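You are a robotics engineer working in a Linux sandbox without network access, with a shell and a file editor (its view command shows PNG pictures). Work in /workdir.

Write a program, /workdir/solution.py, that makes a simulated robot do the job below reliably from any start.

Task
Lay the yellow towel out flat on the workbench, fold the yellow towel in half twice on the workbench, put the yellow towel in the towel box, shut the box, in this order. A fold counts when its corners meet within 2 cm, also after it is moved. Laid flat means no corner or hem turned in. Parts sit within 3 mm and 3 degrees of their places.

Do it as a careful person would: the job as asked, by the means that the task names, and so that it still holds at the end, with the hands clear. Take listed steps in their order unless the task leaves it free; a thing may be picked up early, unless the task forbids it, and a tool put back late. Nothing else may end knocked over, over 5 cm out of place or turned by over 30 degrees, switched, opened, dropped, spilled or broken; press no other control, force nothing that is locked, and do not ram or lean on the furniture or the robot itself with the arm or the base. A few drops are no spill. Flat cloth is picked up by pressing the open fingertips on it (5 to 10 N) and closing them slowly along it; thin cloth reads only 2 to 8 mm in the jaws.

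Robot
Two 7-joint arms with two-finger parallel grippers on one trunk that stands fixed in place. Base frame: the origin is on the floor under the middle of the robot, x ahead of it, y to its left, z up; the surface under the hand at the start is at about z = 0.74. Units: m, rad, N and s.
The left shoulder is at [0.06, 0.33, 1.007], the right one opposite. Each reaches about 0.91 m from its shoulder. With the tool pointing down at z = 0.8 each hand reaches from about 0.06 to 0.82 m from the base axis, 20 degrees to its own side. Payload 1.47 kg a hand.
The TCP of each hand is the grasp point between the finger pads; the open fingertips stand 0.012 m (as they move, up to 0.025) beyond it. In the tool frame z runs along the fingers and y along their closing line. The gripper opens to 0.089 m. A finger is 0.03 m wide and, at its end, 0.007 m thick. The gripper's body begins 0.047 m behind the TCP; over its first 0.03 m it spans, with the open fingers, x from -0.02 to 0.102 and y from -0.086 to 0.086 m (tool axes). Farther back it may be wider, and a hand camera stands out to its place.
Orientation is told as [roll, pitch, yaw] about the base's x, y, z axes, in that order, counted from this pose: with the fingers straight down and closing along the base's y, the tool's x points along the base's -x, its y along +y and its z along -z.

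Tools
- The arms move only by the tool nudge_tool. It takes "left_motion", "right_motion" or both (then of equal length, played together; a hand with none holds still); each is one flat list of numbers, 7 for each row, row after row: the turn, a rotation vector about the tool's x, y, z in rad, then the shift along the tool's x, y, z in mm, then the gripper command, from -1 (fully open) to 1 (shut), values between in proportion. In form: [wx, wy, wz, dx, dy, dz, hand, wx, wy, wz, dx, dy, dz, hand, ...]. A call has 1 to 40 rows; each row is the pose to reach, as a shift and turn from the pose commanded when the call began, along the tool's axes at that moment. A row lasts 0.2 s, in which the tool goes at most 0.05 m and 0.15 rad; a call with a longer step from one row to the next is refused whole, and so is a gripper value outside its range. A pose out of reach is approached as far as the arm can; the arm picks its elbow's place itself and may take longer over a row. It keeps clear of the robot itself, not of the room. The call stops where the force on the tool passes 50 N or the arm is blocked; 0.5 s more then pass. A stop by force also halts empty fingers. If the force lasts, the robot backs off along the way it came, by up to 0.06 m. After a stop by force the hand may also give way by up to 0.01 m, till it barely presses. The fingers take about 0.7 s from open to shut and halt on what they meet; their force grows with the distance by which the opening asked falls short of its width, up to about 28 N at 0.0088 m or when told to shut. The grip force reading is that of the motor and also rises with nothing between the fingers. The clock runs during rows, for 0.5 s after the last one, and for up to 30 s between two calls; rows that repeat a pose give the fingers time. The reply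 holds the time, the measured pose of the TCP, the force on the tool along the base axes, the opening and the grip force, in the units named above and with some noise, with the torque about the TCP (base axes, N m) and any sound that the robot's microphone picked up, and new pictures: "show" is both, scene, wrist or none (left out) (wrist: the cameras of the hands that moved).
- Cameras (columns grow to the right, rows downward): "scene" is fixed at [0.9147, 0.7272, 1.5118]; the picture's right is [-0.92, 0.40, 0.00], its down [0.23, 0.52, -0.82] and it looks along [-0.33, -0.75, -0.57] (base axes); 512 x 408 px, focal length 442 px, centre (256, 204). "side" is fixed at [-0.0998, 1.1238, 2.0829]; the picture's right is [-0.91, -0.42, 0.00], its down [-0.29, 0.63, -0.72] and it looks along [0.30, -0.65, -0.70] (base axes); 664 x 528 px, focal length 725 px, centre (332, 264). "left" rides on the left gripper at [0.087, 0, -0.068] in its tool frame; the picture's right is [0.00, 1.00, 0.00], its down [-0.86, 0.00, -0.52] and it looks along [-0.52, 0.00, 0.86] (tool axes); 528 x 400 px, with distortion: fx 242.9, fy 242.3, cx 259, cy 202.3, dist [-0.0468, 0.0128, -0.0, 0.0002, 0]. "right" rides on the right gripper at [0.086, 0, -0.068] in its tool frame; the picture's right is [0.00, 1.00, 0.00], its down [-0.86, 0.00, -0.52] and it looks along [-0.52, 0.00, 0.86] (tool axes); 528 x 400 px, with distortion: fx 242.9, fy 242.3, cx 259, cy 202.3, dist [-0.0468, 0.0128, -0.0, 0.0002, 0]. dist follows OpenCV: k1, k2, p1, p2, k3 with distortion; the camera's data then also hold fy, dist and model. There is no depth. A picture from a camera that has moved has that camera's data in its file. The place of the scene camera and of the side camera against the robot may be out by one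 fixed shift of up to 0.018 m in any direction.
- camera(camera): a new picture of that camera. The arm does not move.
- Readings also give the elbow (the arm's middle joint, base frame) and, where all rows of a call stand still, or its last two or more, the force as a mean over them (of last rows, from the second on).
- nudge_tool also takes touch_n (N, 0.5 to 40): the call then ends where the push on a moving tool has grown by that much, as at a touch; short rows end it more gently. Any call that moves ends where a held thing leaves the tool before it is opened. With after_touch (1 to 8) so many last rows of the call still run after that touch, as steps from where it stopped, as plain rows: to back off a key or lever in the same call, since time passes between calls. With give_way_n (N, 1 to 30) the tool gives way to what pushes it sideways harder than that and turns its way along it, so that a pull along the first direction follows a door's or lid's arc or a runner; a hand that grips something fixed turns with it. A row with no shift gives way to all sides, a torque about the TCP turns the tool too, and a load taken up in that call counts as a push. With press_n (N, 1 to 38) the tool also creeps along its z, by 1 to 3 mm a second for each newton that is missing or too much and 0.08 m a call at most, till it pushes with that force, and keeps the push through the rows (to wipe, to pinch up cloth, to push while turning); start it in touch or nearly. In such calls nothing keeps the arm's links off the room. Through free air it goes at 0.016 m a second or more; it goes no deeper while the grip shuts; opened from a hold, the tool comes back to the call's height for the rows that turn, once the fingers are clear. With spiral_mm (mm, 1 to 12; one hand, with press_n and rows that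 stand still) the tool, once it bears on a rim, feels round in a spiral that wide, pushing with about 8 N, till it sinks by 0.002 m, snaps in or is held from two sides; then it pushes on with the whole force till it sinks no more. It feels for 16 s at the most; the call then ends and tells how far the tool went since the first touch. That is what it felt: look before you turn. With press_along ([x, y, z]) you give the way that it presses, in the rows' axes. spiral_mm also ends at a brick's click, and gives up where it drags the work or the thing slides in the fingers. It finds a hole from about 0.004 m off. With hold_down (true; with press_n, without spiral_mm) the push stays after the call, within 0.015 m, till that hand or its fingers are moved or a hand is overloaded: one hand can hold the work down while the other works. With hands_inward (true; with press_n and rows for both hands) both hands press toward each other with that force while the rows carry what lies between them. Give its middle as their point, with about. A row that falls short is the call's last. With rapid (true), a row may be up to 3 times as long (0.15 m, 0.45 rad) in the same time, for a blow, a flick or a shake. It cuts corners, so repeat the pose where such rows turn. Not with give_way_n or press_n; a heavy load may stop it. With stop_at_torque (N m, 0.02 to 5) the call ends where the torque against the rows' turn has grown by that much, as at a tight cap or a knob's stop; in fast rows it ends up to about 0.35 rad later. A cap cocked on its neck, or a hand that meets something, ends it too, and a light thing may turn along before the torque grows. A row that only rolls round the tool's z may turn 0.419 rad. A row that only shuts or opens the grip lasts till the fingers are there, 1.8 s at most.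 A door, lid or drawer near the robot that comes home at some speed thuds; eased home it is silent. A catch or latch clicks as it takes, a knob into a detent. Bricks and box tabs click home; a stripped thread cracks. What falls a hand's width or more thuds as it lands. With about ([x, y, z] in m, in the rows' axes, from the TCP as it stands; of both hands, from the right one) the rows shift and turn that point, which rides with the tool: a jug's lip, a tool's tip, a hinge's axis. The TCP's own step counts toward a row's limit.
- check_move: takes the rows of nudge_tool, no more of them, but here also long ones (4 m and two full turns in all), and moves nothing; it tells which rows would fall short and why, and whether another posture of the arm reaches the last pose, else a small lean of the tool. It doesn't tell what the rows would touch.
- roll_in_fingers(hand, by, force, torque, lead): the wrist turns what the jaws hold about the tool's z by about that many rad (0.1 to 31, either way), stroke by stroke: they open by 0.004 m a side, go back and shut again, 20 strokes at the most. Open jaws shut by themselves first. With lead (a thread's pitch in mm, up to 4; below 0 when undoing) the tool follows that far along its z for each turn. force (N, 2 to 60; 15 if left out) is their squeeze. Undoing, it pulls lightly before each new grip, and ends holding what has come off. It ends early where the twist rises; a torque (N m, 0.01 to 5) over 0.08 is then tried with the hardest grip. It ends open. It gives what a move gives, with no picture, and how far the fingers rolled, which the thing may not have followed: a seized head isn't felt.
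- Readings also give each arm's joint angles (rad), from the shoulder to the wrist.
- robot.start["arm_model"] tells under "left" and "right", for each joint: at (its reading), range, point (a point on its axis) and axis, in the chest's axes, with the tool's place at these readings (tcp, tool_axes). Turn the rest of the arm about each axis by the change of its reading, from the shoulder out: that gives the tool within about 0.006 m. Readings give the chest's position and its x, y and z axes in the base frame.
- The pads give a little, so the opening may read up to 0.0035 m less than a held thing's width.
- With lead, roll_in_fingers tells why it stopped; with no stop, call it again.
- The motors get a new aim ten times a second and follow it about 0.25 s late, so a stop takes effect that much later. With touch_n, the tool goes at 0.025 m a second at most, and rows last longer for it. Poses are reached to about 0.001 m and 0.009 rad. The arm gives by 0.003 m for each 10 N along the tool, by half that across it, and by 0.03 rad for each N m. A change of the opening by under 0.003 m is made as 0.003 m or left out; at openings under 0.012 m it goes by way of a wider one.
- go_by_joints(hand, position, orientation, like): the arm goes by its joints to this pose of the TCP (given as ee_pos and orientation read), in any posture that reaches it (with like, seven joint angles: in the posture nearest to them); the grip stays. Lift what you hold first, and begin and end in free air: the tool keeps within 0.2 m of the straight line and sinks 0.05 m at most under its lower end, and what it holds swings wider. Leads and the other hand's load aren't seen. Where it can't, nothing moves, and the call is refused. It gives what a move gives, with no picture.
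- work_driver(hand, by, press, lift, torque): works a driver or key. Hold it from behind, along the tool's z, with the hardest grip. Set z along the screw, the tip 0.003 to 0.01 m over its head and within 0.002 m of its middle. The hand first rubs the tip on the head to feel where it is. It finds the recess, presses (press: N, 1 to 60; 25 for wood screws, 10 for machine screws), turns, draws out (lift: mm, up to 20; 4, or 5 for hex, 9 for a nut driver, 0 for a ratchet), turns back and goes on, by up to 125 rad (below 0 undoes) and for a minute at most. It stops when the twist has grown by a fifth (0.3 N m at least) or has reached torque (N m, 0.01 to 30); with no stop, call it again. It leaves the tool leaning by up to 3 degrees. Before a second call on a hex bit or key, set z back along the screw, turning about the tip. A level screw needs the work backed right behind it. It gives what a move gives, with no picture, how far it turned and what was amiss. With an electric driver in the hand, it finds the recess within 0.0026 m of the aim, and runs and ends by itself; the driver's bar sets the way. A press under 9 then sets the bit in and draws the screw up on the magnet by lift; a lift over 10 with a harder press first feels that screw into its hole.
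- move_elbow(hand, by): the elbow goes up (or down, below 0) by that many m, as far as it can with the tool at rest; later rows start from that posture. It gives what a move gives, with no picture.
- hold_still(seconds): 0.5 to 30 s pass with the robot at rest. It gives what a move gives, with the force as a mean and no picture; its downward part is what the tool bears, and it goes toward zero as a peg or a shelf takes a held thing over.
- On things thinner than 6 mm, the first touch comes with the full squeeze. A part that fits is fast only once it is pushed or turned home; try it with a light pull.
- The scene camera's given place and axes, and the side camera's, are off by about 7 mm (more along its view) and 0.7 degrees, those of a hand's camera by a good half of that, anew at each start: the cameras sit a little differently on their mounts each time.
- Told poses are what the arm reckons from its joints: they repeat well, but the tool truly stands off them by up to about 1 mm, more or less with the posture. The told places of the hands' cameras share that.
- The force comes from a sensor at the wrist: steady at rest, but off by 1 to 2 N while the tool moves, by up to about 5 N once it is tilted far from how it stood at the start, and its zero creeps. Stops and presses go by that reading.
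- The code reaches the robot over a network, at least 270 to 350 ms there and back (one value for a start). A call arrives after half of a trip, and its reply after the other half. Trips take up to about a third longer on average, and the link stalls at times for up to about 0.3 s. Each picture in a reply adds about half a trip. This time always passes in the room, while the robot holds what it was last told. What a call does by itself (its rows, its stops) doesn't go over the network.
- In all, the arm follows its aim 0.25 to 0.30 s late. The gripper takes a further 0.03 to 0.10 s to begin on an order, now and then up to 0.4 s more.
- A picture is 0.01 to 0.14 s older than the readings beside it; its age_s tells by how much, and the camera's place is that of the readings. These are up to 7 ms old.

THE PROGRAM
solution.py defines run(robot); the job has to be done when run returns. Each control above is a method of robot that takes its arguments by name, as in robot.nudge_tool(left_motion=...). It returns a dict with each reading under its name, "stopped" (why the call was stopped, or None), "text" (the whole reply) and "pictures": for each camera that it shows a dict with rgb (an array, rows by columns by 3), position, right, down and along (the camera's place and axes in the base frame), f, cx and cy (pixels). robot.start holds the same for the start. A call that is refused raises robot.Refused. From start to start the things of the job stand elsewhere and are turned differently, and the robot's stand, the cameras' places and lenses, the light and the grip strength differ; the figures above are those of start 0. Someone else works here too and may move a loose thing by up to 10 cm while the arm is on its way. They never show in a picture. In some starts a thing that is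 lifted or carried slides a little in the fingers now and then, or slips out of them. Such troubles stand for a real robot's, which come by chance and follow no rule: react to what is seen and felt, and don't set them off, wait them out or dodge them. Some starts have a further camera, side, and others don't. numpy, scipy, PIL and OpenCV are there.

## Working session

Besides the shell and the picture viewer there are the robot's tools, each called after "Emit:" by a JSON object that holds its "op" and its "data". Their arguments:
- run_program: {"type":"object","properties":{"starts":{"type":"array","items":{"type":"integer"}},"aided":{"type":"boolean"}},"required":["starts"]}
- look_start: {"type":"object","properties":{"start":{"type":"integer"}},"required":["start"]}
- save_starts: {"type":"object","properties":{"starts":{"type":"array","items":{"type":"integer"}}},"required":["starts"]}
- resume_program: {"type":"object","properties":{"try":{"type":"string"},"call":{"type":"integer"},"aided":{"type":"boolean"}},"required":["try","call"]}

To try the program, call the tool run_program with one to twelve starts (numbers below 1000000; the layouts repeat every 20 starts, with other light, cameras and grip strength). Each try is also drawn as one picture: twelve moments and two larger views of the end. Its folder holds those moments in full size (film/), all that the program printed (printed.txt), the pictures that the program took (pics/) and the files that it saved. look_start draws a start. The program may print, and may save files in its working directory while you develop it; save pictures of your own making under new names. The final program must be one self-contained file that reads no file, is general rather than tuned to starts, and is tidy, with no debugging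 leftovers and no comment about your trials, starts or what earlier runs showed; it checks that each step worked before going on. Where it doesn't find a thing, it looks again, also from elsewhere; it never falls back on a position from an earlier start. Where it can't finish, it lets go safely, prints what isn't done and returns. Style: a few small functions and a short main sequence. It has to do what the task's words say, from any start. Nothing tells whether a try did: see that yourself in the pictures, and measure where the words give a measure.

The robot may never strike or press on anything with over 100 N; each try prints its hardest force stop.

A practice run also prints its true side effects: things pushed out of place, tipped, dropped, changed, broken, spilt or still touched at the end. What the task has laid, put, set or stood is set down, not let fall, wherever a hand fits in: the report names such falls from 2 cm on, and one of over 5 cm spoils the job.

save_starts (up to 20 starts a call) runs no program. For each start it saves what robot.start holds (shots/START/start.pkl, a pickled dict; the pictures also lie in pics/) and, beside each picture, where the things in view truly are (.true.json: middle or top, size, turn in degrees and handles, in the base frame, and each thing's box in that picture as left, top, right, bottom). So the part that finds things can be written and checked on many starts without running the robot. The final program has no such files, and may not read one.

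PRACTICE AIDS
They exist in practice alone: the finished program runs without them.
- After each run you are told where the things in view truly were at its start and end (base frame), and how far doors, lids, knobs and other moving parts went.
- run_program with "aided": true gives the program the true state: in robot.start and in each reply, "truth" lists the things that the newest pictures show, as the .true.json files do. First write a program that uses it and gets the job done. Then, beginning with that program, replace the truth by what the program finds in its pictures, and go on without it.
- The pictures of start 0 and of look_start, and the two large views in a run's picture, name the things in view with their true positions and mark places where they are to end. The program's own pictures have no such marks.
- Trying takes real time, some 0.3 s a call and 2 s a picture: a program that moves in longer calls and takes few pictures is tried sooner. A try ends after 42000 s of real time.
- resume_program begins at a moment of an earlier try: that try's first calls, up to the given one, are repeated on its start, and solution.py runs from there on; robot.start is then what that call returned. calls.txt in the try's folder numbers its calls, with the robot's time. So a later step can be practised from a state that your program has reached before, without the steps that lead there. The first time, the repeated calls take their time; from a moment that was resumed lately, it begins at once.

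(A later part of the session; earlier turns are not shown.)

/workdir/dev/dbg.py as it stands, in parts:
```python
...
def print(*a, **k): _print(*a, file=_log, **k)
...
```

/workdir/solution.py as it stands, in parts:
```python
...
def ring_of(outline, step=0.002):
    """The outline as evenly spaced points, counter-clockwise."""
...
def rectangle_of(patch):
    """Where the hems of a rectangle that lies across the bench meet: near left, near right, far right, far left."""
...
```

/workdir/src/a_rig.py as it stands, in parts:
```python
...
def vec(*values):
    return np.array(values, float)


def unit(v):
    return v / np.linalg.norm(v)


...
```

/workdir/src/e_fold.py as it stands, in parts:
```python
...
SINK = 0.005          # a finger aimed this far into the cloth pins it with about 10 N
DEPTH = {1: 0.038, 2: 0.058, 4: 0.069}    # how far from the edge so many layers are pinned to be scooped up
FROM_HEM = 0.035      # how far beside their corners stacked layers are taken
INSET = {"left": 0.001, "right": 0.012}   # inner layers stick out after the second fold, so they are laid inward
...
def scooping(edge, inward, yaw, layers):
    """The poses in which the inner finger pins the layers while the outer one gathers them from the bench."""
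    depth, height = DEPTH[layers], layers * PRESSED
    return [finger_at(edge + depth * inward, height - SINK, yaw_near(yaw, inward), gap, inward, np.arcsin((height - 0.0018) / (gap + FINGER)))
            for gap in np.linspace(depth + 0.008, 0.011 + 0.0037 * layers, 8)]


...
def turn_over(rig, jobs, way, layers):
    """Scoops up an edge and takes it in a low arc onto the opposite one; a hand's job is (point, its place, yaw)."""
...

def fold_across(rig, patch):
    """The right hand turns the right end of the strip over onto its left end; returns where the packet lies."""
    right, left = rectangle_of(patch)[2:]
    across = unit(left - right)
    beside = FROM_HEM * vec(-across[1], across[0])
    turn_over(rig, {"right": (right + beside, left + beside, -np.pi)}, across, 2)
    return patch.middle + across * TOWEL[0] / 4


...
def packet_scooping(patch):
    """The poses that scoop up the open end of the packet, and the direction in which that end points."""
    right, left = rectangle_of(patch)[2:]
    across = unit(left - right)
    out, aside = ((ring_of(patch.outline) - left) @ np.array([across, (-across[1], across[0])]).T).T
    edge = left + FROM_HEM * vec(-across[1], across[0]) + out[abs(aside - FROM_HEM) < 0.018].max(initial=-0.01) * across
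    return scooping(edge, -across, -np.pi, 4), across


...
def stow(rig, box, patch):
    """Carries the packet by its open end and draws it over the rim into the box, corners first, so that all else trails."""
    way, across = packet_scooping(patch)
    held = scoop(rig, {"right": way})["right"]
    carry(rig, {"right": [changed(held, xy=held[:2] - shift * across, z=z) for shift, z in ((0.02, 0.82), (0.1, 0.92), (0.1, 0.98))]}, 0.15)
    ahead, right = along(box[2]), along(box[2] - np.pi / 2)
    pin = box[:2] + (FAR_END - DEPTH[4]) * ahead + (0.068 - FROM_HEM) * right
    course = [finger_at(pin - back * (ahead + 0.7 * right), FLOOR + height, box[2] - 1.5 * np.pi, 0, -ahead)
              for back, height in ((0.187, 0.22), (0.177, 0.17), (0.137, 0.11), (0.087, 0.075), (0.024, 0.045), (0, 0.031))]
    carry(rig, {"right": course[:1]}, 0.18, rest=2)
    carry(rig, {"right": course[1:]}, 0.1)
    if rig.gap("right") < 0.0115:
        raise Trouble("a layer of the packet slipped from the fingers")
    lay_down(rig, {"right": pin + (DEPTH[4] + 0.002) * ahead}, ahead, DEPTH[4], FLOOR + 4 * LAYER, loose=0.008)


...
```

```bash
cd /workdir && python3 - <<'E'
p='src/e_fold.py'; s=open(p).read()
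def rep(a,b):
    global s
    assert s.count(a)==1,a
    s=s.replace(a,b)
rep('DEPTH = {1: 0.038, 2: 0.058, 4: 0.069}','DEPTH = {1: 0.038, 2: 0.059, 4: 0.069}')
rep('FROM_HEM = 0.035      # how far beside their corners stacked layers are taken','FROM_HEM = {2: 0.06, 4: 0.035}            # how far beside their corners so many layers are taken')
rep('''def fold_across(rig, patch):
    """The right hand turns the right end of the strip over onto its left end; returns where the packet lies."""
    right, left = rectangle_of(patch)[2:]
    across = unit(left - right)
    beside = FROM_HEM * vec(-across[1], across[0])
    turn_over(rig, {"right": (right + beside, left + beside, -np.pi)}, across, 2)
''','''def overhang(patch, point, outward):
    """The step from a point near an end of the towel out to its edge."""
    out, aside = ((ring_of(patch.outline) - point) @ np.array([outward, (-outward[1], outward[0])]).T).T
    return out[abs(aside) < 0.018].max(initial=-0.01) * outward


def fold_across(rig, patch):
    """The right hand turns the right end of the strip over onto its left end; returns where the packet lies."""
    right, left = rectangle_of(patch)[2:]
    across = unit(left - right)
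    beside = FROM_HEM[2] * vec(-across[1], across[0])
    beyond = overhang(patch, right + beside, -across)
    turn_over(rig, {"right": (right + beside + beyond, left + beside - beyond, -np.pi)}, across, 2)
''')
rep('''    out, aside = ((ring_of(patch.outline) - left) @ np.array([across, (-across[1], across[0])]).T).T
    edge = left + FROM_HEM * vec(-across[1], across[0]) + out[abs(aside - FROM_HEM) < 0.018].max(initial=-0.01) * across
    return scooping(edge, -across, -np.pi, 4), across
''','''    point = left + FROM_HEM[4] * vec(-across[1], across[0])
    return scooping(point + overhang(patch, point, across), -across, -np.pi, 4), across
''')
rep('(0.068 - FROM_HEM)','(0.068 - FROM_HEM[4])')
open(p,'w').write(s)
E
grep -n "FROM_HEM" src/*.py; cat src/[a-y]_*.py > solution.py; python3 -m pyflakes solution.py 2>/dev/null; python3 -c "import solution"; sed -n 1,239p src/a_rig.py
```

```text
src/e_fold.py:8:FROM_HEM = {2: 0.06, 4: 0.035}            # how far beside their corners so many layers are taken
src/e_fold.py:119:    beside = FROM_HEM[2] * vec(-across[1], across[0])
src/e_fold.py:165:    point = left + FROM_HEM[4] * vec(-across[1], across[0])
src/e_fold.py:191:    pin = box[:2] + (FAR_END - DEPTH[4]) * ahead + (0.068 - FROM_HEM[4]) * right
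"""Spreads a crumpled towel, folds it twice, lays it in its box and puts the lid on."""
from collections import namedtuple
from contextlib import suppress
from itertools import combinations, product

import cv2
import numpy as np
from scipy.ndimage import gaussian_filter1d, minimum_filter1d
from scipy.optimize import least_squares
from scipy.spatial.transform import Rotation

# ---------------------------------------------------------------- the robot

HANDS = ("left", "right")
SIDE = {"left": 1.0, "right": -1.0}
SHOULDER = {h: np.array([0.06, 0.33 * SIDE[h], 1.007]) for h in HANDS}
FINGERS_DOWN = np.diag([-1.0, 1.0, -1.0])
UP = np.array([0.0, 0.0, 1.0])
WIDE = 0.089          # full opening of the jaws
FINGER = 0.007        # thickness of a fingertip
BENCH = 0.74
EASY_POSTURE = [0.0, 0.0, 0.0, 1.8, 0.0, 1.4, 0.0]
CLEAR = 0.88          # an empty hand passes over everything at this height


class Trouble(Exception):
    """A step did not go as planned."""


class OutOfReach(Trouble):
    """An arm could not follow its way."""


def vec(*values):
    return np.array(values, float)


def unit(v):
    return v / np.linalg.norm(v)


def heading(v):
    return np.arctan2(v[1], v[0])


def along(angle):
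    return vec(np.cos(angle), np.sin(angle))


def wrapped(angle, period=2 * np.pi):
    return (angle + period / 2) % period - period / 2


def tip_length(gap):
    """How far the fingertips stand beyond the TCP at this opening."""
    return 0.012 + 0.055 * (np.sqrt(1 - ((gap / 2 - 0.009) / 0.055) ** 2) - 0.764)


def pose(xy, z, yaw, gap, lean=(0.0, 0.0)):
    """A hand pose; lean is the level direction the fingers point in, times the angle."""
    return vec(xy[0], xy[1], z, yaw, lean[0], lean[1], gap)


def changed(old, xy=None, z=None, yaw=None, gap=None, lean=None, rise=0.0):
    return pose(old[:2] if xy is None else xy, (old[2] if z is None else z) + rise,
                old[3] if yaw is None else yaw, old[6] if gap is None else gap,
                old[4:6] if lean is None else lean)


def axes_of(p):
    turn = Rotation.from_rotvec([p[5], -p[4], 0]) * Rotation.from_rotvec([0, 0, p[3]])
    return turn.as_matrix() @ FINGERS_DOWN


def overreach(hand, p):
    """By how much the wrist would be too far from the shoulder."""
    z = axes_of(p)[:, 2]
    d = SHOULDER[hand] - p[:3] + 0.247 * z
    return np.hypot(d @ z, np.linalg.norm(d - (d @ z) * z) - 0.076) - 0.632


def within_reach(hand, p):
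    """The pose, leaning away from the shoulder as far as its reach needs."""
    p, out = p.copy(), unit(p[:2] - SHOULDER[hand][:2])
    for _ in range(120):
        if overreach(hand, p) <= 0:
            break
        p[4:6] += 0.01 * out
    return p


def closing_yaw(direction):
    """A yaw with which the jaws close along a direction."""
    return heading(direction) - np.pi / 2


def half_turns(hand, *stations):
    """The half turns to add to the yaws of (xy, yaw) stations to keep the wrist in mid-range."""
    turns = [yaw - heading(xy[:2] - SHOULDER[hand][:2]) for xy, yaw in stations]
    return np.pi * np.round(SIDE[hand] - (max(turns) + min(turns)) / (2 * np.pi))


class Rig:
    """Moves the hands through way points given in the base frame."""

    def __init__(self, robot):
        self.robot, self.reply = robot, robot.start
        self.aim, self.sent, self.mount = {}, {}, {h: np.zeros(6) for h in HANDS}
        self.aside = {"left": 0.62, "right": -0.43}
        for hand in HANDS:
            self.take_reading(hand, 0.0 if self.reply[hand + "_gripper_force"] > 2 else self.gap(hand))

    def call(self, control, **arguments):
        try:
            self.reply = getattr(self.robot, control)(**arguments)
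        except self.robot.Refused as refusal:
            raise Trouble(str(refusal))

    def gap(self, hand):
        return self.reply[hand + "_grip_width"]

    def force(self, hand):
        return np.array(self.reply[hand + "_ft_force"])

    def measured(self, hand):
        turn = Rotation.from_euler("xyz", self.reply[hand + "_orientation"])
        return np.array(self.reply[hand + "_ee_pos"]), turn.as_matrix() @ FINGERS_DOWN

    def take_reading(self, hand, gap):
        position, axes = self.sent[hand] = self.measured(hand)
        level = axes[:2, 2]
        lean = level * np.arctan2(np.linalg.norm(level), -axes[2, 2]) / max(np.linalg.norm(level), 1e-9)
        x = Rotation.from_rotvec([-lean[1], lean[0], 0]).apply(axes[:, 0])
        near = self.aim[hand][3] if hand in self.aim else 2.2 * SIDE[hand]
        self.aim[hand] = pose(position, position[2], near + wrapped(heading(-x) - near), gap, lean)

    def rows(self, hand, poses):
        origin, axes = self.sent[hand]
        flat = []
        for p in poses:
            flat += [*Rotation.from_matrix(axes.T @ axes_of(p)).as_rotvec(),
                     *(1000 * axes.T @ (p[:3] - origin)), np.clip(1 - 2 * p[6] / WIDE, -1, 1)]
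        return [float(v) for v in flat]

    def play(self, paths, **options):
        """Runs one row for each pose; tells whether a touch that was asked for ended it."""
        for start in range(0, len(next(iter(paths.values()))), 40):
            part = {h: path[start:start + 40] for h, path in paths.items()}
            real = {h: [within_reach(h, p) for p in path] for h, path in part.items()}
            self.call("nudge_tool", **{h + "_motion": self.rows(h, real[h]) for h in part}, **options)
            stopped, short = self.reply["stopped"], "out of reach" in self.reply["text"]
            for hand in part:
                end, reached = real[hand][-1], self.measured(hand)[0]
                in_the_air = end[2] > BENCH + 0.04
                self.aim[hand], self.sent[hand] = part[hand][-1], (reached if in_the_air else end[:3], axes_of(end))
                if stopped or short or "press_n" in options or np.linalg.norm(reached - end[:3]) > (0.0055 if in_the_air else 0.014):
                    self.take_reading(hand, end[6])
            if stopped and "as was asked" in stopped:
                return True
            if stopped and "left the tool" in stopped and all(path[0][6] > 0.03 for path in part.values()):
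                return self.move({h: path[-1:] for h, path in paths.items()}, 0.08, **options)
            if stopped or short:
                raise Trouble(stopped) if stopped else OutOfReach("a pose is out of reach")
        return False

    def move(self, ways, speed=0.22, rest=0, **options):
        """Takes each hand through its list of poses; the hands pass their way points together."""
        paths = {h: [self.aim[h]] for h in ways}
        for k in range(max(map(len, ways.values()))):
            legs = {h: (paths[h][-1], way[min(k, len(way) - 1)]) for h, way in ways.items()}
            steps = max(self.steps(h, a, b, speed) for h, (a, b) in legs.items())
            if any(np.abs(b - a).max() > 1e-5 for a, b in legs.values()):
                for hand, (a, b) in legs.items():
                    paths[hand] += list(np.linspace(a, b, steps + 1)[1:])
        return self.play({h: path[1:] + path[-1:] * rest for h, path in paths.items()}, **options)

    @staticmethod
    def steps(hand, a, b, speed):
        steps = max(1, int(np.ceil(np.linalg.norm((b - a)[:3]) / (0.2 * speed))), int(np.ceil(abs(b[3] - a[3]) / 0.13)))
        while True:
            turns = Rotation.from_matrix([axes_of(within_reach(hand, p)) for p in np.linspace(a, b, steps + 1)])
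            if (turns[:-1].inv() * turns[1:]).magnitude().max() < 0.135:
                return steps
            steps += 1 + steps // 8

    def parked(self, hand):
        return pose((0.38, self.aside[hand]), 1.02, SIDE[hand] * np.pi, WIDE)

    def travel(self, goals):
        """Takes empty hands over the things on the bench to their goals; a hand without one parks."""
        goals = {h: goals.get(h, self.parked(h)) for h in HANDS}
        goals = {h: p for h, p in goals.items() if np.abs(p - self.aim[h]).max() > 1e-4}
        if not goals:
            return
        high = lambda p, z=CLEAR: changed(p, z=max(p[2], z))
        slowly_down = lambda p: [changed(p, z=z) for z in np.arange(CLEAR - 0.05, p[2], -0.014)] + [p]
        ways = lambda: {h: [high(self.aim[h]), high(p), *slowly_down(p)] for h, p in goals.items()}
        try:
            for hand in filter(self.is_twisted, goals):
                self.move({hand: [high(self.aim[hand], CLEAR + 0.07)]}, rest=1)
                self.swing(hand, self.aim[hand])
            self.move(ways())
        except OutOfReach:
            for hand in sorted(goals, key=lambda h: -SIDE[h] * (goals[h][1] - self.aim[h][1])):
                if not self.swing(hand, high(goals[hand], CLEAR + 0.07)):
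                    self.swing(hand, self.parked(hand))
            self.move(ways())

    def is_twisted(self, hand):
        """Whether the upper arm has drifted toward the end of a joint."""
        return np.abs(self.reply[hand + "_joint angles"][:3]).max() > 1.5

    def swing(self, hand, goal):
        """Goes to a pose by the joints, in a posture far from their ends; tells whether there was a way."""
        real = within_reach(hand, goal)
        angles = Rotation.from_matrix(axes_of(real) @ FINGERS_DOWN).as_euler("xyz")
        try:
            self.call("go_by_joints", hand=hand, position=real[:3].tolist(), orientation=angles.tolist(), like=EASY_POSTURE)
        except Trouble:
            return False
        self.aim[hand] = goal
        self.take_reading(hand, goal[6])
        return True

    def set_gap(self, hands, gap):
        self.play({h: [changed(self.aim[h], gap=gap)] for h in hands})

    def touch_down(self, hand, lowest, force=4):
        """Lowers the hand gently; tells whether it met something."""
        return self.move({hand: [changed(self.aim[hand], z=lowest)]}, speed=0.025, touch_n=force)

    def press(self, hands, force):
        self.play({h: [self.aim[h]] * 5 for h in hands}, press_n=force)

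    def holds(self, hand):
        return self.aim[hand][6] == 0 and self.gap(hand) > 0.0015

    def look(self, hand):
        return View(self.robot.camera(camera=hand)["pictures"][hand], self.mount[hand])
```

```bash
cd /workdir && cat src/d_flat.py src/f_lid.py; cat dev/m19.py dev/ctx.py
```

```text
# ---------------------------------------------------------------- laying the towel flat

PINCH = 0.048         # opening with which a corner is pinched


def pinch(rig, spots, heap=False):
    """Presses open fingertips on the cloth at each hand's (xy, yaw) and closes them along it; of a heap it takes the top."""
    gap, highest = (0.06, BENCH + 0.08) if heap else (PINCH, BENCH + 0.025)
    rig.travel({h: pose(xy, highest + tip_length(gap), yaw, gap) for h, (xy, yaw) in spots.items()})
    for hand in spots:
        rig.touch_down(hand, BENCH + tip_length(gap) - 0.006)
    if not heap:
        rig.press(spots, 7)

    def closing(p):
        wiggle = 0.001 * along(p[3])
        return [changed(p, xy=p[:2] + wiggle * (k % 2), gap=gap * share, rise=tip_length(gap * share) - tip_length(gap) - 0.0025)
                for k, share in enumerate((1, 1, 0.85, 0.7, 0.55, 0.4, 0.25, 0.1, 0))]

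    rig.play({h: closing(rig.aim[h]) for h in spots})
    if not all(map(rig.holds, spots)):
        raise Trouble("the fingers found no cloth")


def carry(rig, ways, speed=0.22, **options):
    """Moves hands that hold the cloth, and checks that they still do."""
    touched = rig.move(ways, speed, **options)
    if not all(map(rig.holds, ways)):
        raise Trouble("the cloth slipped from the fingers")
    return touched


def trail(rig, site, hand, xy, yaw, heap=False):
    """Hangs the towel from one point and draws it down onto the bench; returns where it let go."""
    start, end = site.origin + np.array({"left": ((0.36, 0.14), (0.03, 0.06)), "right": ((0.31, 0.17), (0.03, -0.14))}[hand])
    yaw += half_turns(hand, (xy, yaw), (start, yaw), (end, yaw))
    pinch(rig, {hand: (xy, yaw)}, heap)
    level = changed(rig.aim[hand], lean=(0, 0))
    carry(rig, {hand: [changed(level, z=0.98), changed(level, xy=start, z=1.24)]}, rest=2)
    carry(rig, {hand: [changed(level, xy=start, z=0.79 + np.linalg.norm(end - start)), changed(level, xy=end, z=0.785)]})
    rig.set_gap([hand], 0.05)
    return end


def both_at(x, middle, spacing, z, yaws):
    return {h: pose((x, middle + SIDE[h] * spacing / 2), z, yaws[h], 0) for h in HANDS}


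def in_turn(stations):
    return {h: [station[h] for station in stations] for h in HANDS}


def spread(rig, site, left, right):
    """Lifts two corners, pulls the cloth taut between them and draws it down onto the bench."""
    spots, yaws = {}, {}
    for hand, corner, partner in (("left", left, right), ("right", right, left)):
        xy, yaw = corner_grip(site, hand, corner)
        inward = heading(partner.tip - corner.tip)
        across = inward + wrapped(yaw - inward, np.pi)
        turn = wrapped(-SIDE[hand] * 0.75 * np.pi - across)
        yaw += half_turns(hand, (xy, yaw), (vec(site.near, site.middle + SIDE[hand] * 0.17), yaw + turn))
        spots[hand], yaws[hand] = (xy, yaw), yaw + turn
    pinch(rig, spots)
    spacing = min(np.linalg.norm(spots["left"][0] - spots["right"][0]) - 0.025, 0.38)
    up = {h: changed(rig.aim[h], lean=(0, 0), rise=0.06) for h in HANDS}
    carry(rig, in_turn([up, both_at(site.near + 0.22, site.middle, spacing, 1.06, yaws)]))
    carry(rig, in_turn([both_at(site.near + 0.22, site.middle, 0.40, 1.06, yaws)]), 0.025, touch_n=2)
    spacing = min(rig.aim["left"][1] - rig.aim["right"][1] - 0.008, 0.38)
    way = ((0.38, 1.06), (0.28, 0.98), (0.13, 0.80), (0.03, 0.775))
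    stations = [both_at(site.near + x, site.middle, spacing, z, yaws) for x, z in way]
    carry(rig, in_turn(stations[:1]), 0.15)
    carry(rig, in_turn(stations[1:]))
    rig.set_gap(HANDS, 0.05)


def square_corners(patch):
    """The outermost points of a rectangle that lies about square to the robot: near left, near right, far right, far left."""
    ring = ring_of(patch.outline)
    return np.array([ring[np.argmax(ring @ way)] for way in ((-1, 1), (-1, -1), (1, -1), (1, 1))])


def is_flat(patch):
    quad = square_corners(patch)
    sides = np.linalg.norm(quad - np.roll(quad, -1, 0), axis=1) / np.tile(TOWEL, 2)
    crisp = [c.tip for c in corners_of(patch.outline) if c.blunt < 0.009 and abs(c.opening - np.pi / 2) < 0.38]
    beside_wood = patch.view.shows("wood", patch.middle + 1.06 * (ring_of(patch.outline) - patch.middle), BENCH + LAYER).sum() > 10
    return (patch.area > 0.95 * TOWEL.prod() and sides.min() > 0.93 and sides.max() < 1.05 and not beside_wood
            and all(any(np.linalg.norm(q - tip) < 0.012 for tip in crisp) for q in quad))


def corner_grip(site, hand, corner):
    """Where and with what yaw a hand can pinch a corner, if it can."""
    for depth, turn in product((0.02, 0.036), (0, 0.4, -0.4, 0.8, -0.8, 1.2, -1.2)):
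        xy, closing = corner.tip + depth * corner.inward, along(heading(corner.inward) + turn)
        if 0.23 < np.linalg.norm(xy - SHOULDER[hand][:2]) < 0.755 and xy[0] > site.near - 0.035 and site.room_for(xy, closing, PINCH):
            return xy, closing_yaw(closing)


def best_pair(site, patch):
    """The two tips that are most like the ends of a long hem, or else of a diagonal."""
    pairs = []
    for left, right in combinations(sorted(corners_of(patch.outline), key=lambda c: -c.tip[1]), 2):
        length = np.linalg.norm(left.tip - right.tip)
        if length > 0.32 and left.tip[1] - right.tip[1] > 0.2 and corner_grip(site, "left", left) and corner_grip(site, "right", right):
            pairs.append((left.flaw + right.flaw + 2.5 * (length > 1.08 * TOWEL[0]), left, right))
    return min(pairs, key=lambda pair: pair[0])[1:] if pairs else None


def thickest_point(patch):
    ring = ring_of(patch.outline, 0.005).astype(np.float32)
    grid = patch.middle + 0.01 * np.mgrid[-15:16, -15:16].reshape(2, -1).T
    return max(grid, key=lambda xy: cv2.pointPolygonTest(ring, tuple(map(float, xy)), True))


def lay_flat(rig, site):
    """Opens the towel step by step, till it lies flat."""
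    tangled, areas, released, misses = True, [], site.origin, 0
    patch = find_towel(rig, site.towel)
    for _ in range(20):
        if is_flat(patch):
            return patch
        tips = [c for c in corners_of(patch.outline) if corner_grip(site, "right", c)]
        pair = best_pair(site, patch)
        try:
            if tangled or not (tips or pair):
                xy = thickest_point(patch)
                released, areas = trail(rig, site, nearer_hand(xy), xy, np.pi / 2, heap=True), []
            elif pair:
                spread(rig, site, *pair)
            else:
                tip = max(tips, key=lambda c: np.linalg.norm(c.tip - released) - 0.015 * c.flaw)
                released = tip.tip
                released = trail(rig, site, "right", *corner_grip(site, "right", tip))
            misses = 0
        except Trouble as trouble:
            misses += 1
            recover(rig, site, trouble)
        site.towel = site.origin + (0.17, 0)
        patch = find_towel(rig, site.towel, "right")
        if not site.is_free(patch.view):
            site.box = find_box(rig, site.box)
            site.survey(rig)
            make_room(rig, site)
            patch = find_towel(rig, patch.middle)
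        areas.append(patch.area / TOWEL.prod())
        tangled = misses > 2 or len(areas) > 4 and max(areas[-3:]) < max(areas[:-3]) + 0.05
    raise Trouble("the towel does not come to lie flat")


def recover(rig, site, trouble):
    """Sets down on the free strip whatever is still held, and opens the hands."""
    print("Trying again:", trouble)
    for hand in HANDS:
        if holds_lid(rig, hand):
            site.lid[:2] = (site.box[0], site.middle + 0.05) if hand == "right" else rig.aim[hand][:2]
            set_lid_down(rig, hand, changed(rig.aim[hand], xy=site.lid[:2], rise=0.04, lean=(0, 0)))
    carrier = min((h for h in HANDS if rig.holds(h) and rig.aim[h][2] > 0.81), key=rig.is_twisted, default=None)
    shut = [h for h in HANDS if h != carrier and rig.aim[h][6] < 0.03]
    if shut:
        rig.set_gap(shut, 0.045)
    if carrier:
        down = pose(site.origin + (0.06, 0.08 * SIDE[carrier]), 0.79, 0.8 * np.pi * SIDE[carrier], 0)
        rig.travel({carrier: changed(down, xy=down[:2] + (0.2, 0), z=max(rig.aim[carrier][2], 0.98))})
        rig.move({carrier: [down]})
        rig.set_gap([carrier], 0.045)


# ---------------------------------------------------------------- the lid

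def holds_lid(rig, hand):
    return rig.aim[hand][6] == 0 and abs(rig.gap(hand) - KNOB) < 0.005


def take_lid(rig, hand, place, highest=LID_TOP):
    """Feels for the plate beside the knob and grips the knob; returns the hand's pose."""
    yaw = grip_yaw(hand, place)
    rig.travel({hand: pose(place, highest + tip_length(0.06) + 0.035, yaw, 0.06)})
    if not rig.touch_down(hand, LID_TOP + tip_length(0.06) - 0.005, 3) or rig.aim[hand][2] > highest + tip_length(0.06) + 0.008:
        raise Trouble("the fingers did not come down beside the knob")
    at = pose(place, rig.aim[hand][2] + 0.002 + tip_length(KNOB) - tip_length(0.06), yaw, 0.06)
    rig.play({hand: [at, at, changed(at, gap=0)]})
    if not holds_lid(rig, hand):
        raise Trouble("the fingers missed the knob")
    return rig.aim[hand]


def set_lid_down(rig, hand, over):
    try:
        carry(rig, {hand: [changed(rig.aim[hand], z=over[2]), over]}, 0.15)
    except OutOfReach:
        rig.travel({hand: over})
    rig.touch_down(hand, BENCH + 0.03, 7)
    rig.set_gap([hand], 0.06)


def shift_lid(rig, site, goal):
    """The left hand sets the lid down elsewhere on the bench."""
    site.lid = find_lid(rig, "left", site.lid)
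    at = take_lid(rig, "left", site.lid)
    set_lid_down(rig, "left", changed(at, xy=goal[:2], yaw=at[3] + wrapped(goal[2] - site.lid[2], np.pi), rise=0.04))
    site.lid = find_lid(rig, "left", goal)


def free_box(rig, site):
    """Lays the lid back on the bench if it has fallen on the box or against it."""
    yaw = grip_yaw("right", site.box)
    knobs = look_at(rig, "right", site.box[:2] + (0, 0.13), 1.08, yaw).knobs(RIM)
    if knobs and np.linalg.norm(knobs[0] - site.box[:2]) < 0.28:
        knobs = look_at(rig, "right", knobs[0] + 0.11 * along(yaw), 1.08, yaw).knobs(RIM) or knobs
        at = take_lid(rig, "right", vec(*knobs[0], site.box[2]), RIM + 0.025)
        site.lid = vec(site.box[0] - 0.01, site.box[1] + 0.37, site.box[2])
        set_lid_down(rig, "right", changed(at, xy=site.lid[:2], z=RIM + 0.11))


def make_room(rig, site):
    """Moves the lid aside if the towel could not be spread between it and the box."""
    if footprint(site.lid)[:, 1].min() - site.right < TOWEL[0] + 0.10:
        goals = [vec(site.lid[0] - back, site.right + TOWEL[0] + 0.12 + BOX[0] / 2, np.pi / 2) for back in (0, 0.02, 0.04)]
        shift_lid(rig, site, min(goals, key=lambda goal: overlap(footprint(goal), site.tray)))


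def lid_in_hand(rig, yaw, drop):
    """Centre, yaw, height and slopes of the held lid's top, which is expected by drop under the TCP."""
    position = rig.measured("right")[0]
    top = position[2] - drop
    patch = max(rig.look("right").patches("wood", top), key=lambda p: len(p.slopes), default=None)
    if patch is not None and holds_lid(rig, "right"):
        seen, share = fit_block(patch, vec(*position[:2], yaw), (top - PLATE, top), 0.02)
        if share > 0.85 and np.linalg.norm(seen[:2] - position[:2]) < 0.02 and abs(seen[3]) < 0.02:
            return seen + vec(0, 0, 0, top, 0, 0)
    raise Trouble("the lid does not sit as it should")


def seat_lid(rig, box, see):
    """Lines the held lid up with the box, lowers it and eases it off any rim that it rides on."""
    beside = 0.02 * along(rig.aim["right"][3] + np.pi)
    for _ in range(3):
        lid, now = see(), rig.aim["right"]
        shift, turn = box[:2] + beside - lid[:2], wrapped(box[2] - lid[2], np.pi)
        now = changed(now, xy=rig.measured("right")[0][:2] + shift, yaw=now[3] + turn, lean=now[4:6] - lid[4:])
        if np.linalg.norm(shift) < 0.002 and max(abs(turn), *abs(lid[4:])) < 0.012:
            break
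        carry(rig, {"right": [now]}, 0.08, rest=1)
    seated = changed(now, xy=now[:2] - beside, rise=RIM + PLATE - lid[3])
    for _ in range(4):
        carry(rig, {"right": [changed(seated, rise=0.011)]}, 0.08, rest=1)
        rig.move({"right": [changed(seated, rise=-0.004)]}, speed=0.025, touch_n=4)
        rig.press(["right"], 4)
        lid = see()
        if lid[3] + np.abs(lid[4:]) @ BOX / 2 < RIM + PLATE + 0.0035:
            return
        seated[:2] -= 0.0015 * unit(lid[4:])
    raise Trouble("the lid does not sink into the box")


def is_shut(view, box):
    """Whether the knob stands over the middle of the box and no edge of the lid sticks out."""
    top = RIM + PLATE
    block = block_corners(box, BOX + 0.008, (BENCH, top))
    edges = [outline_gaps(p, block) for p in view.patches("wood", top) if np.linalg.norm(p.middle - box[:2]) < 0.05]
    return any(np.mean(gaps < 0) > 0.95 for gaps in edges[:1]) and any(np.linalg.norm(k - box[:2]) < 0.008 for k in view.knobs(top + KNOB_HEIGHT))


def shut_box(rig, site):
    """Takes the lid by its knob and seats it on the box."""
    if np.linalg.norm(site.lid[:2] - SHOULDER["right"][:2]) > 0.67:
        shift_lid(rig, site, vec(site.box[0] - 0.03, max(site.middle + 0.05, -0.1), np.pi / 2))
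        site.box = find_box(rig, site.box)
    box, site.lid = site.box, find_lid(rig, "right", site.lid)
    at = take_lid(rig, "right", site.lid)
    drop = at[2] - LID_TOP
    bias = (lid_in_hand(rig, site.lid[2], drop) - vec(0, 0, 0, LID_TOP, 0, 0)) * vec(0, 0, 0, 1, 0, 0)
    over = pose(box[:2] + (0, 0.02), at[2] + RIM - BENCH + 0.025, grip_yaw("right", box), 0)
    turned = changed(over, xy=box[:2] + (0, 0.31), z=at[2] + 0.04)
    carry(rig, {"right": [changed(at, rise=0.04), turned, changed(over, xy=box[:2] + (0, 0.24))]}, 0.18)
    carry(rig, {"right": [over]}, 0.15, rest=1)
    seat_lid(rig, box, lambda: lid_in_hand(rig, box[2], drop) - bias)
    rig.set_gap(["right"], 0.06)
    if not is_shut(look_at(rig, "right", box[:2], RIM + 0.26, over[3]), box):
        raise Trouble("the lid does not cover the box")
def turn_over(rig, jobs, way, layers, turn=0.0):
    depth, height, apex = DEPTH[layers], 2 * layers * LAYER, 0.04 + 0.015 * layers
    starts = scoop(rig, {h: scooping(point, way, yaw, layers) for h, (point, _, yaw) in jobs.items()})
    pins, way = {h: jobs[h][1] - depth * way for h in jobs}, along(heading(way) + turn)
    stops = {h: finger_at(pins[h] - 0.002 * way, height + 0.012, starts[h][3] + turn, 0, -way) for h in jobs}
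    arc = ((0.06, 0.03), (0.3, apex), (0.75, 0.8 * apex), (0.97, 0.015), (1, 0))
    carry(rig, {h: [changed(starts[h] + share * (stops[h] - starts[h]), rise=rise) for share, rise in arc] for h in jobs}, 0.15)
    lay_down(rig, {h: pins[h] + depth * way for h in jobs}, way, depth, height)
def fold_across(rig, patch):
    near_left, near_right, right, left = rectangle_of(patch)
    across = unit(left - right)
    slant = (near_left - left + near_right - right) @ across
    turn = -GAIN * max(0.01 + 0.55 * slant, 0) / (TOWEL[1] / 2); print('@turn', F(slant), round(turn, 3))
    beside = lambda turn: FROM_HEM * along(heading(across) + np.pi / 2 + turn)
    turn_over(rig, {"right": (right + beside(0), left + beside(0), -np.pi)}, across, 2, turn)
    return patch.middle + across * TOWEL[0] / 4
def run(robot):
    rig = Rig(robot); m = rig.look('right').patches('towel', BENCH + 2 * LAYER)[0].middle; box = calibrate(rig)
    rig.ids = [0, 1, 2, 3]; strip = find_towel(rig, m, 'right', 2)
    C = np.array(rig.truth['yellow towel']['own_corners']); o = list(np.argsort(-C[:, 1])); l, r = (sorted(x, key=lambda i: -C[i, 2]) for x in (o[:2], o[2:])); rig.ids = [l[0], r[0], r[1], l[1]]; corners(rig, 'fold1')
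    p = check_folded(rig, fold_across(rig, strip), TOWEL / 2, 4)
    rig.travel({'right': pose(p.middle + (-.09, .1), .98, -PI, WIDE)}); rig.look('right')
    _print(*[l for l in open('log.txt') if l.startswith(('@fold', '@turn'))][1:])
GAIN = 0.0
FROM_HEM = .09
"""ctx.py TRY CYCLE -> prints LOG/IDS constants for a resume driver"""
import sys,re,numpy as np
T=open(f'/workdir/runs/{sys.argv[1]}/log.txt').read()
c=[c for c in T.split('@cycle') if '== fold_lengthwise' in c][int(sys.argv[2])]
C=np.array(eval(re.findall(r'true (\[\[\S+)',c.split('== fold_lengthwise')[0])[-1]))
print('LOG =',repr(re.findall('mount.*',T)[-1])); print('IDS =',[int(np.argmax(C[:,:2]@w)) for w in ((-1,1),(-1,-1),(1,-1),(1,1))])
for a in sys.argv[3:]: print(a)
```

```bash
cd /workdir && python3 - <<'E'
import solution as S, numpy as np, types
p=types.SimpleNamespace(outline=np.array([[.45,.2],[.45,-.19],[.585,-.2],[.585,.19]]))
print(S.overhang(p,np.array([.525,-.2]),np.array([0,-1.])), S.overhang(p,np.array([.55,.19]),np.array([0,1.])))
E
cp solution.py dev/solution_098.py
```

```text
[-0.    0.01] [-0.   -0.01]
```

Emit:
{"op": "run_program", "data": {"starts": [136,137,138,139,140,141,142,143,144,145,146,147]}}

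```text
start 136: the program ran to its end; ended at 421 s after 164 calls; force stops 0; side effects: none; picture: runs/098_start136/film.png
truly, at the start (base frame, m): yellow towel middle [0.716, 0.22, 0.762], its own corners [[0.749, 0.169, 0.76], [0.811, 0.298, 0.796], [0.609, 0.296, 0.776], [0.63, 0.117, 0.747]], 32% lying open; workbench top [0.597, -0.195, 0.74], turned -90.0 degrees; towel box top [0.417, -0.535, 0.745], turned -90.0 degrees; towel box lid middle [0.37, 0.198, 0.757], turned 2.0 degrees; towel box middle [0.417, -0.535, 0.767], turned -90.0 degrees; drip tray middle [0.716, 0.217, 0.754], turned -83.0 degrees
truly, at the end (base frame, m): yellow towel middle [0.416, -0.539, 0.757], its own corners [[0.516, -0.603, 0.767], [0.519, -0.598, 0.757], [0.512, -0.596, 0.753], [0.509, -0.599, 0.748]], 26% lying open; workbench top [0.597, -0.195, 0.74], turned -90.0 degrees; towel box top [0.417, -0.535, 0.745], turned -90.0 degrees; towel box lid middle [0.419, -0.535, 0.805], turned 90.0 degrees; towel box middle [0.417, -0.535, 0.767], turned -90.0 degrees
The towel lies folded in the shut box.

start 137: the program ran to its end; ended at 785 s after 307 calls; force stops 0; side effects: none; picture: runs/098_start137/film.png
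truly, at the start (base frame, m): yellow towel middle [0.717, 0.131, 0.762], its own corners [[0.72, 0.07, 0.76], [0.839, 0.151, 0.796], [0.663, 0.25, 0.776], [0.591, 0.086, 0.747]], 33% lying open; workbench top [0.647, -0.295, 0.74], turned -90.0 degrees; towel box top [0.467, -0.635, 0.745], turned -90.0 degrees; towel box lid middle [0.422, 0.105, 0.757], turned -2.0 degrees; drip tray middle [0.716, 0.128, 0.754], turned -113.0 degrees
truly, at the end (base frame, m): yellow towel middle [0.459, -0.639, 0.758], its own corners [[0.549, -0.705, 0.748], [0.561, -0.699, 0.752], [0.556, -0.705, 0.761], [0.552, -0.702, 0.768]], 26% lying open; workbench top [0.647, -0.295, 0.74], turned -90.0 degrees; towel box top [0.467, -0.636, 0.745], turned -90.0 degrees; towel box lid middle [0.468, -0.637, 0.805], turned 90.0 degrees; towel box middle [0.467, -0.636, 0.767], turned -90.0 degrees
Trying again: the corners of the folds do not meet
Trying again: stopped in row 19 (right hand): the held thing left the tool; the commanded pose is now the measured one
Trying again: stopped in row 13 (right hand): the held thing left the tool; the commanded pose is now the measured one
The towel lies folded in the shut box.

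start 138: the program ran to its end; ended at 1254 s after 501 calls; force stops 0; side effects: none; picture: runs/098_start138/film.png
truly, at the start (base frame, m): yellow towel middle [0.695, 0.134, 0.762], its own corners [[0.699, 0.074, 0.76], [0.817, 0.156, 0.796], [0.639, 0.253, 0.776], [0.57, 0.087, 0.747]], 32% lying open; workbench top [0.647, -0.245, 0.74], turned -90.0 degrees; towel box top [0.467, -0.585, 0.745], turned -90.0 degrees; towel box lid middle [0.415, 0.118, 0.757], turned 3.0 degrees
truly, at the end (base frame, m): yellow towel middle [0.466, -0.582, 0.758], its own corners [[0.549, -0.653, 0.748], [0.56, -0.648, 0.748], [0.556, -0.659, 0.758], [0.561, -0.649, 0.764]], 27% lying open; workbench top [0.647, -0.245, 0.74], turned -90.0 degrees; towel box top [0.467, -0.585, 0.745], turned -90.0 degrees; towel box lid middle [0.468, -0.586, 0.805], turned 90.0 degrees; towel box middle [0.467, -0.585, 0.767], turned -90.0 degrees
Trying again: the corners of the folds do not meet
Trying again: the fingers found no cloth
Trying again: the corners of the folds do not meet
Trying again: stopped in row 13 (right hand): the held thing left the tool; the commanded pose is now the measured one
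Trying again: stopped in row 6 (right hand): the held thing left the tool; the commanded pose is now the measured one
Trying again: stopped in row 16 (right hand): the held thing left the tool; the commanded pose is now the measured one
Trying again: stopped in row 6 (right hand): the held thing left the tool; the commanded pose is now the measured one
Trying again: stopped in row 9 (right hand): the held thing left the tool; the commanded pose is now the measured one
The towel lies folded in the shut box.

start 139: the program ran to its end; ended at 1746 s after 658 calls; force stops 0; side effects: none; picture: runs/098_start139/film.png
truly, at the start (base frame, m): yellow towel middle [0.633, 0.241, 0.762], its own corners [[0.671, 0.193, 0.76], [0.721, 0.328, 0.796], [0.52, 0.307, 0.776], [0.557, 0.132, 0.747]], 32% lying open; workbench top [0.597, -0.195, 0.74], turned -90.0 degrees; towel box top [0.417, -0.535, 0.745], turned -90.0 degrees; towel box lid middle [0.374, 0.197, 0.757], turned -1.0 degrees; drip tray middle [0.634, 0.238, 0.754], turned -78.0 degrees
truly, at the end (base frame, m): yellow towel middle [0.414, -0.53, 0.758], its own corners [[0.503, -0.597, 0.748], [0.51, -0.591, 0.749], [0.509, -0.596, 0.757], [0.514, -0.595, 0.762]], 26% lying open; workbench top [0.597, -0.195, 0.74], turned -90.0 degrees; towel box top [0.417, -0.535, 0.745], turned -90.0 degrees; towel box lid middle [0.417, -0.535, 0.805], turned 90.0 degrees; towel box middle [0.417, -0.535, 0.767], turned -90.0 degrees
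Trying again: a layer of the packet slipped from the fingers
Trying again: a pose is out of reach
Trying again: the corners of the folds do not meet
Trying again: the fingers caught more than the cloth
Trying again: a pose is out of reach
The towel lies folded in the shut box.

start 140: the program ran to its end; ended at 974 s after 372 calls; force stops 0; side effects: none; picture: runs/098_start140/film.png
truly, at the start (base frame, m): yellow towel middle [0.739, 0.195, 0.762], its own corners [[0.768, 0.141, 0.76], [0.842, 0.264, 0.796], [0.641, 0.281, 0.776], [0.644, 0.102, 0.747]], 32% lying open; workbench top [0.647, -0.245, 0.74], turned -90.0 degrees; towel box top [0.467, -0.585, 0.745], turned -90.0 degrees; towel box lid middle [0.425, 0.177, 0.757], turned -1.0 degrees; drip tray middle [0.74, 0.192, 0.754], turned -89.0 degrees
truly, at the end (base frame, m): yellow towel middle [0.464, -0.579, 0.758], its own corners [[0.546, -0.652, 0.754], [0.549, -0.655, 0.748], [0.558, -0.651, 0.763], [0.558, -0.653, 0.757]], 27% lying open; workbench top [0.647, -0.245, 0.74], turned -90.0 degrees; towel box top [0.467, -0.585, 0.745], turned -90.0 degrees; towel box lid middle [0.469, -0.585, 0.805], turned 90.0 degrees; towel box middle [0.467, -0.585, 0.767], turned -90.0 degrees
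Trying again: the corners of the folds do not meet
Trying again: the fingers found no cloth
Trying again: the corners of the folds do not meet
The towel lies folded in the shut box.

start 141: the program ran to its end; ended at 917 s after 357 calls; force stops 0; side effects: none; picture: runs/098_start141/film.png
truly, at the start (base frame, m): yellow towel middle [0.69, 0.242, 0.762], its own corners [[0.717, 0.187, 0.76], [0.795, 0.307, 0.796], [0.594, 0.331, 0.776], [0.592, 0.151, 0.747]], 33% lying open; workbench top [0.597, -0.195, 0.74], turned -90.0 degrees; towel box top [0.417, -0.535, 0.745], turned -90.0 degrees; towel box lid middle [0.366, 0.204, 0.757], turned 8.0 degrees; drip tray middle [0.69, 0.238, 0.754], turned -90.0 degrees
truly, at the end (base frame, m): yellow towel middle [0.423, -0.53, 0.758], its own corners [[0.517, -0.602, 0.759], [0.515, -0.601, 0.765], [0.508, -0.604, 0.748], [0.515, -0.604, 0.754]], 27% lying open; workbench top [0.597, -0.195, 0.74], turned -90.0 degrees; towel box top [0.417, -0.535, 0.745], turned -90.0 degrees; towel box lid middle [0.419, -0.535, 0.805], turned 90.0 degrees; towel box middle [0.417, -0.535, 0.767], turned -90.0 degrees
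Trying again: the corners of the folds do not meet
Trying again: the corners of the folds do not meet
Trying again: stopped in row 6 (right hand): the held thing left the tool; the commanded pose is now the measured one
The towel lies folded in the shut box.

start 142: the program ran to its end; ended at 4066 s after 1487 calls; force stops 0; side effects: none; picture: runs/098_start142/film.png
truly, at the start (base frame, m): yellow towel middle [0.661, 0.245, 0.762], its own corners [[0.702, 0.2, 0.76], [0.741, 0.339, 0.796], [0.543, 0.301, 0.776], [0.594, 0.129, 0.747]], 32% lying open; workbench top [0.597, -0.195, 0.74], turned -90.0 degrees; towel box top [0.417, -0.535, 0.745], turned -90.0 degrees; towel box lid middle [0.359, 0.148, 0.757], turned -172.0 degrees; towel box middle [0.417, -0.535, 0.767], turned -90.0 degrees
truly, at the end (base frame, m): yellow towel middle [0.41, -0.534, 0.758], its own corners [[0.509, -0.598, 0.76], [0.507, -0.597, 0.769], [0.496, -0.604, 0.748], [0.507, -0.599, 0.749]], 27% lying open; workbench top [0.597, -0.195, 0.74], turned -90.0 degrees; towel box lid middle [0.419, -0.534, 0.805], turned -90.0 degrees; towel box middle [0.417, -0.535, 0.767], turned -90.0 degrees
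Trying again: stopped in row 3 (right hand): the held thing left the tool; the commanded pose is now the measured one
Trying again: a pose is out of reach
Trying again: the fingers found no cloth
Trying again: a layer of the packet slipped from the fingers
Trying again: the corners of the folds do not meet
Trying again: the towel does not lie neatly in the box
Trying again: the corners of the folds do not meet
Trying again: the fingers found no cloth
Trying again: the corners of the folds do not meet
Trying again: the corners of the folds do not meet
Trying again: the corners of the folds do not meet
Trying again: the fingers found no cloth
Trying again: the fingers found no cloth
Trying again: stopped in row 18 (right hand): the held thing left the tool; the commanded pose is now the measured one
Trying again: the hems of the first fold do not meet
Trying again: the corners of the folds do not meet
Trying again: the cloth slipped from the fingers
Trying again: the corners of the folds do not meet
Trying again: the hems of the first fold do not meet
The towel lies folded in the shut box.

start 143: the program ran to its end; ended at 763 s after 303 calls; force stops 0; side effects: none; picture: runs/098_start143/film.png
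truly, at the start (base frame, m): yellow towel middle [0.666, 0.242, 0.762], its own corners [[0.704, 0.194, 0.76], [0.755, 0.328, 0.796], [0.554, 0.309, 0.776], [0.589, 0.133, 0.747]], 32% lying open; workbench top [0.647, -0.195, 0.74], turned -90.0 degrees; towel box top [0.467, -0.535, 0.745], turned -90.0 degrees; towel box lid middle [0.397, 0.168, 0.757], turned 10.0 degrees; drip tray middle [0.667, 0.239, 0.754], turned -78.0 degrees
truly, at the end (base frame, m): yellow towel middle [0.466, -0.532, 0.761], its own corners [[0.552, -0.603, 0.748], [0.563, -0.596, 0.748], [0.562, -0.597, 0.758], [0.56, -0.584, 0.77]], 24% lying open; workbench top [0.647, -0.195, 0.74], turned -90.0 degrees; towel box top [0.467, -0.535, 0.745], turned -90.0 degrees; towel box lid middle [0.467, -0.534, 0.805], turned 90.0 degrees; towel box middle [0.467, -0.535, 0.767], turned -90.0 degrees
Trying again: the corners of the folds do not meet
Trying again: the fingers missed the knob
The towel lies folded in the shut box.

start 144: the program ran to its end; ended at 733 s after 279 calls; force stops 0; side effects: none; picture: runs/098_start144/film.png
truly, at the start (base frame, m): yellow towel middle [0.7, 0.128, 0.762], its own corners [[0.749, 0.092, 0.76], [0.762, 0.235, 0.796], [0.574, 0.162, 0.776], [0.656, 0.002, 0.747]], 32% lying open; workbench top [0.647, -0.245, 0.74], turned -90.0 degrees; towel box top [0.467, -0.585, 0.745], turned -90.0 degrees; towel box lid middle [0.42, 0.114, 0.757], turned 9.0 degrees
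truly, at the end (base frame, m): yellow towel middle [0.464, -0.576, 0.758], its own corners [[0.55, -0.649, 0.748], [0.557, -0.643, 0.749], [0.555, -0.645, 0.757], [0.563, -0.638, 0.764]], 26% lying open; workbench top [0.647, -0.245, 0.74], turned -90.0 degrees; towel box top [0.467, -0.585, 0.745], turned -90.0 degrees; towel box lid middle [0.469, -0.585, 0.805], turned 90.0 degrees; towel box middle [0.467, -0.585, 0.767], turned -90.0 degrees
Trying again: stopped in row 3 (left hand): the held thing left the tool; the commanded pose is now the measured one
Trying again: a layer of the packet slipped from the fingers
The towel lies folded in the shut box.

start 145: the program ran to its end; ended at 4475 s after 1649 calls; force stops 0; side effects: none; picture: runs/098_start145/film.png
truly, at the start (base frame, m): yellow towel middle [0.726, 0.275, 0.762], its own corners [[0.768, 0.231, 0.76], [0.808, 0.369, 0.796], [0.609, 0.333, 0.776], [0.659, 0.161, 0.747]], 32% lying open; workbench top [0.647, -0.095, 0.74], turned -90.0 degrees; towel box top [0.467, -0.435, 0.745], turned -90.0 degrees; towel box lid middle [0.413, 0.275, 0.757], turned 170.0 degrees; drip tray middle [0.728, 0.272, 0.754], turned -74.0 degrees
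truly, at the end (base frame, m): yellow towel middle [0.466, -0.434, 0.758], its own corners [[0.551, -0.506, 0.751], [0.564, -0.497, 0.752], [0.562, -0.498, 0.758], [0.563, -0.499, 0.764]], 27% lying open; workbench top [0.647, -0.095, 0.74], turned -90.0 degrees; towel box top [0.467, -0.435, 0.745], turned -90.0 degrees; towel box lid middle [0.468, -0.437, 0.805], turned -90.0 degrees; towel box middle [0.467, -0.435, 0.767], turned -90.0 degrees
Trying again: the hems of the first fold do not meet
Trying again: the fingers found no cloth
Trying again: the fingers found no cloth
Trying again: the fingers found no cloth
Trying again: the fingers found no cloth
Trying again: stopped in row 3 (right hand): the held thing left the tool; the commanded pose is now the measured one
Trying again: the towel does not lie neatly in the box
Trying again: stopped in row 3 (right hand): the held thing left the tool; the commanded pose is now the measured one
Trying again: the fingers found no cloth
Trying again: stopped in row 12 (left hand): the held thing left the tool; the commanded pose is now the measured one
Trying again: the corners of the folds do not meet
Trying again: the fingers found no cloth
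Trying again: the fingers caught more than the cloth
Trying again: the fingers found no cloth
Trying again: the corners of the folds do not meet
Trying again: stopped in row 4 (right hand): the held thing left the tool; the commanded pose is now the measured one
Trying again: the corners of the folds do not meet
Trying again: the fingers found no cloth
Trying again: the hems of the first fold do not meet
Trying again: the fingers found no cloth
Trying again: the corners of the folds do not meet
Trying again: the corners of the folds do not meet
Trying again: the corners of the folds do not meet
Trying again: the fingers found no cloth
Trying again: the fingers found no cloth
Trying again: the fingers found no cloth
Trying again: stopped in row 3 (left hand): the held thing left the tool; the commanded pose is now the measured one
Trying again: the fingers missed the knob
The towel lies folded in the shut box.

start 146: the program ran to its end; ended at 1151 s after 444 calls; force stops 0; side effects: none; picture: runs/098_start146/film.png
truly, at the start (base frame, m): yellow towel middle [0.733, 0.271, 0.762], its own corners [[0.734, 0.21, 0.76], [0.856, 0.287, 0.796], [0.683, 0.392, 0.776], [0.606, 0.23, 0.747]], 32% lying open; workbench top [0.647, -0.145, 0.74], turned -90.0 degrees; towel box top [0.467, -0.485, 0.745], turned -90.0 degrees; towel box lid middle [0.395, 0.24, 0.757], turned -172.0 degrees; drip tray middle [0.732, 0.268, 0.754], turned -115.0 degrees
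truly, at the end (base frame, m): yellow towel middle [0.462, -0.481, 0.758], its own corners [[0.551, -0.55, 0.755], [0.553, -0.552, 0.748], [0.554, -0.555, 0.766], [0.563, -0.544, 0.756]], 28% lying open; workbench top [0.647, -0.145, 0.74], turned -90.0 degrees; towel box top [0.467, -0.485, 0.745], turned -90.0 degrees; towel box lid middle [0.466, -0.486, 0.805], turned -90.0 degrees; towel box middle [0.467, -0.485, 0.767], turned -90.0 degrees
Trying again: the corners of the folds do not meet
Trying again: the fingers found no cloth
Trying again: the corners of the folds do not meet
Trying again: the fingers found no cloth
The towel lies folded in the shut box.

start 147: the program ran to its end; ended at 1281 s after 498 calls; force stops 0; side effects: none; picture: runs/098_start147/film.png
truly, at the start (base frame, m): yellow towel middle [0.705, 0.293, 0.762], its own corners [[0.748, 0.25, 0.76], [0.782, 0.39, 0.796], [0.585, 0.345, 0.776], [0.642, 0.175, 0.747]], 32% lying open; workbench top [0.647, -0.145, 0.74], turned -90.0 degrees; towel box top [0.467, -0.485, 0.745], turned -90.0 degrees; towel box lid middle [0.405, 0.227, 0.757], turned -8.0 degrees; towel box middle [0.467, -0.485, 0.767], turned -90.0 degrees
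truly, at the end (base frame, m): yellow towel middle [0.467, -0.485, 0.758], its own corners [[0.552, -0.556, 0.748], [0.561, -0.552, 0.751], [0.557, -0.559, 0.758], [0.563, -0.556, 0.762]], 26% lying open; workbench top [0.647, -0.145, 0.74], turned -90.0 degrees; towel box lid middle [0.466, -0.488, 0.805], turned 90.0 degrees; towel box middle [0.467, -0.486, 0.767], turned -90.0 degrees
Trying again: stopped in row 4 (left hand): the held thing left the tool; the commanded pose is now the measured one
Trying again: the corners of the folds do not meet
Trying again: stopped in row 15 (left hand): the held thing left the tool; the commanded pose is now the measured one
Trying again: stopped in row 5 (left hand): the held thing left the tool; the commanded pose is now the measured one
Trying again: stopped in row 14 (right hand): the held thing left the tool; the commanded pose is now the measured one
The towel lies folded in the shut box.
```

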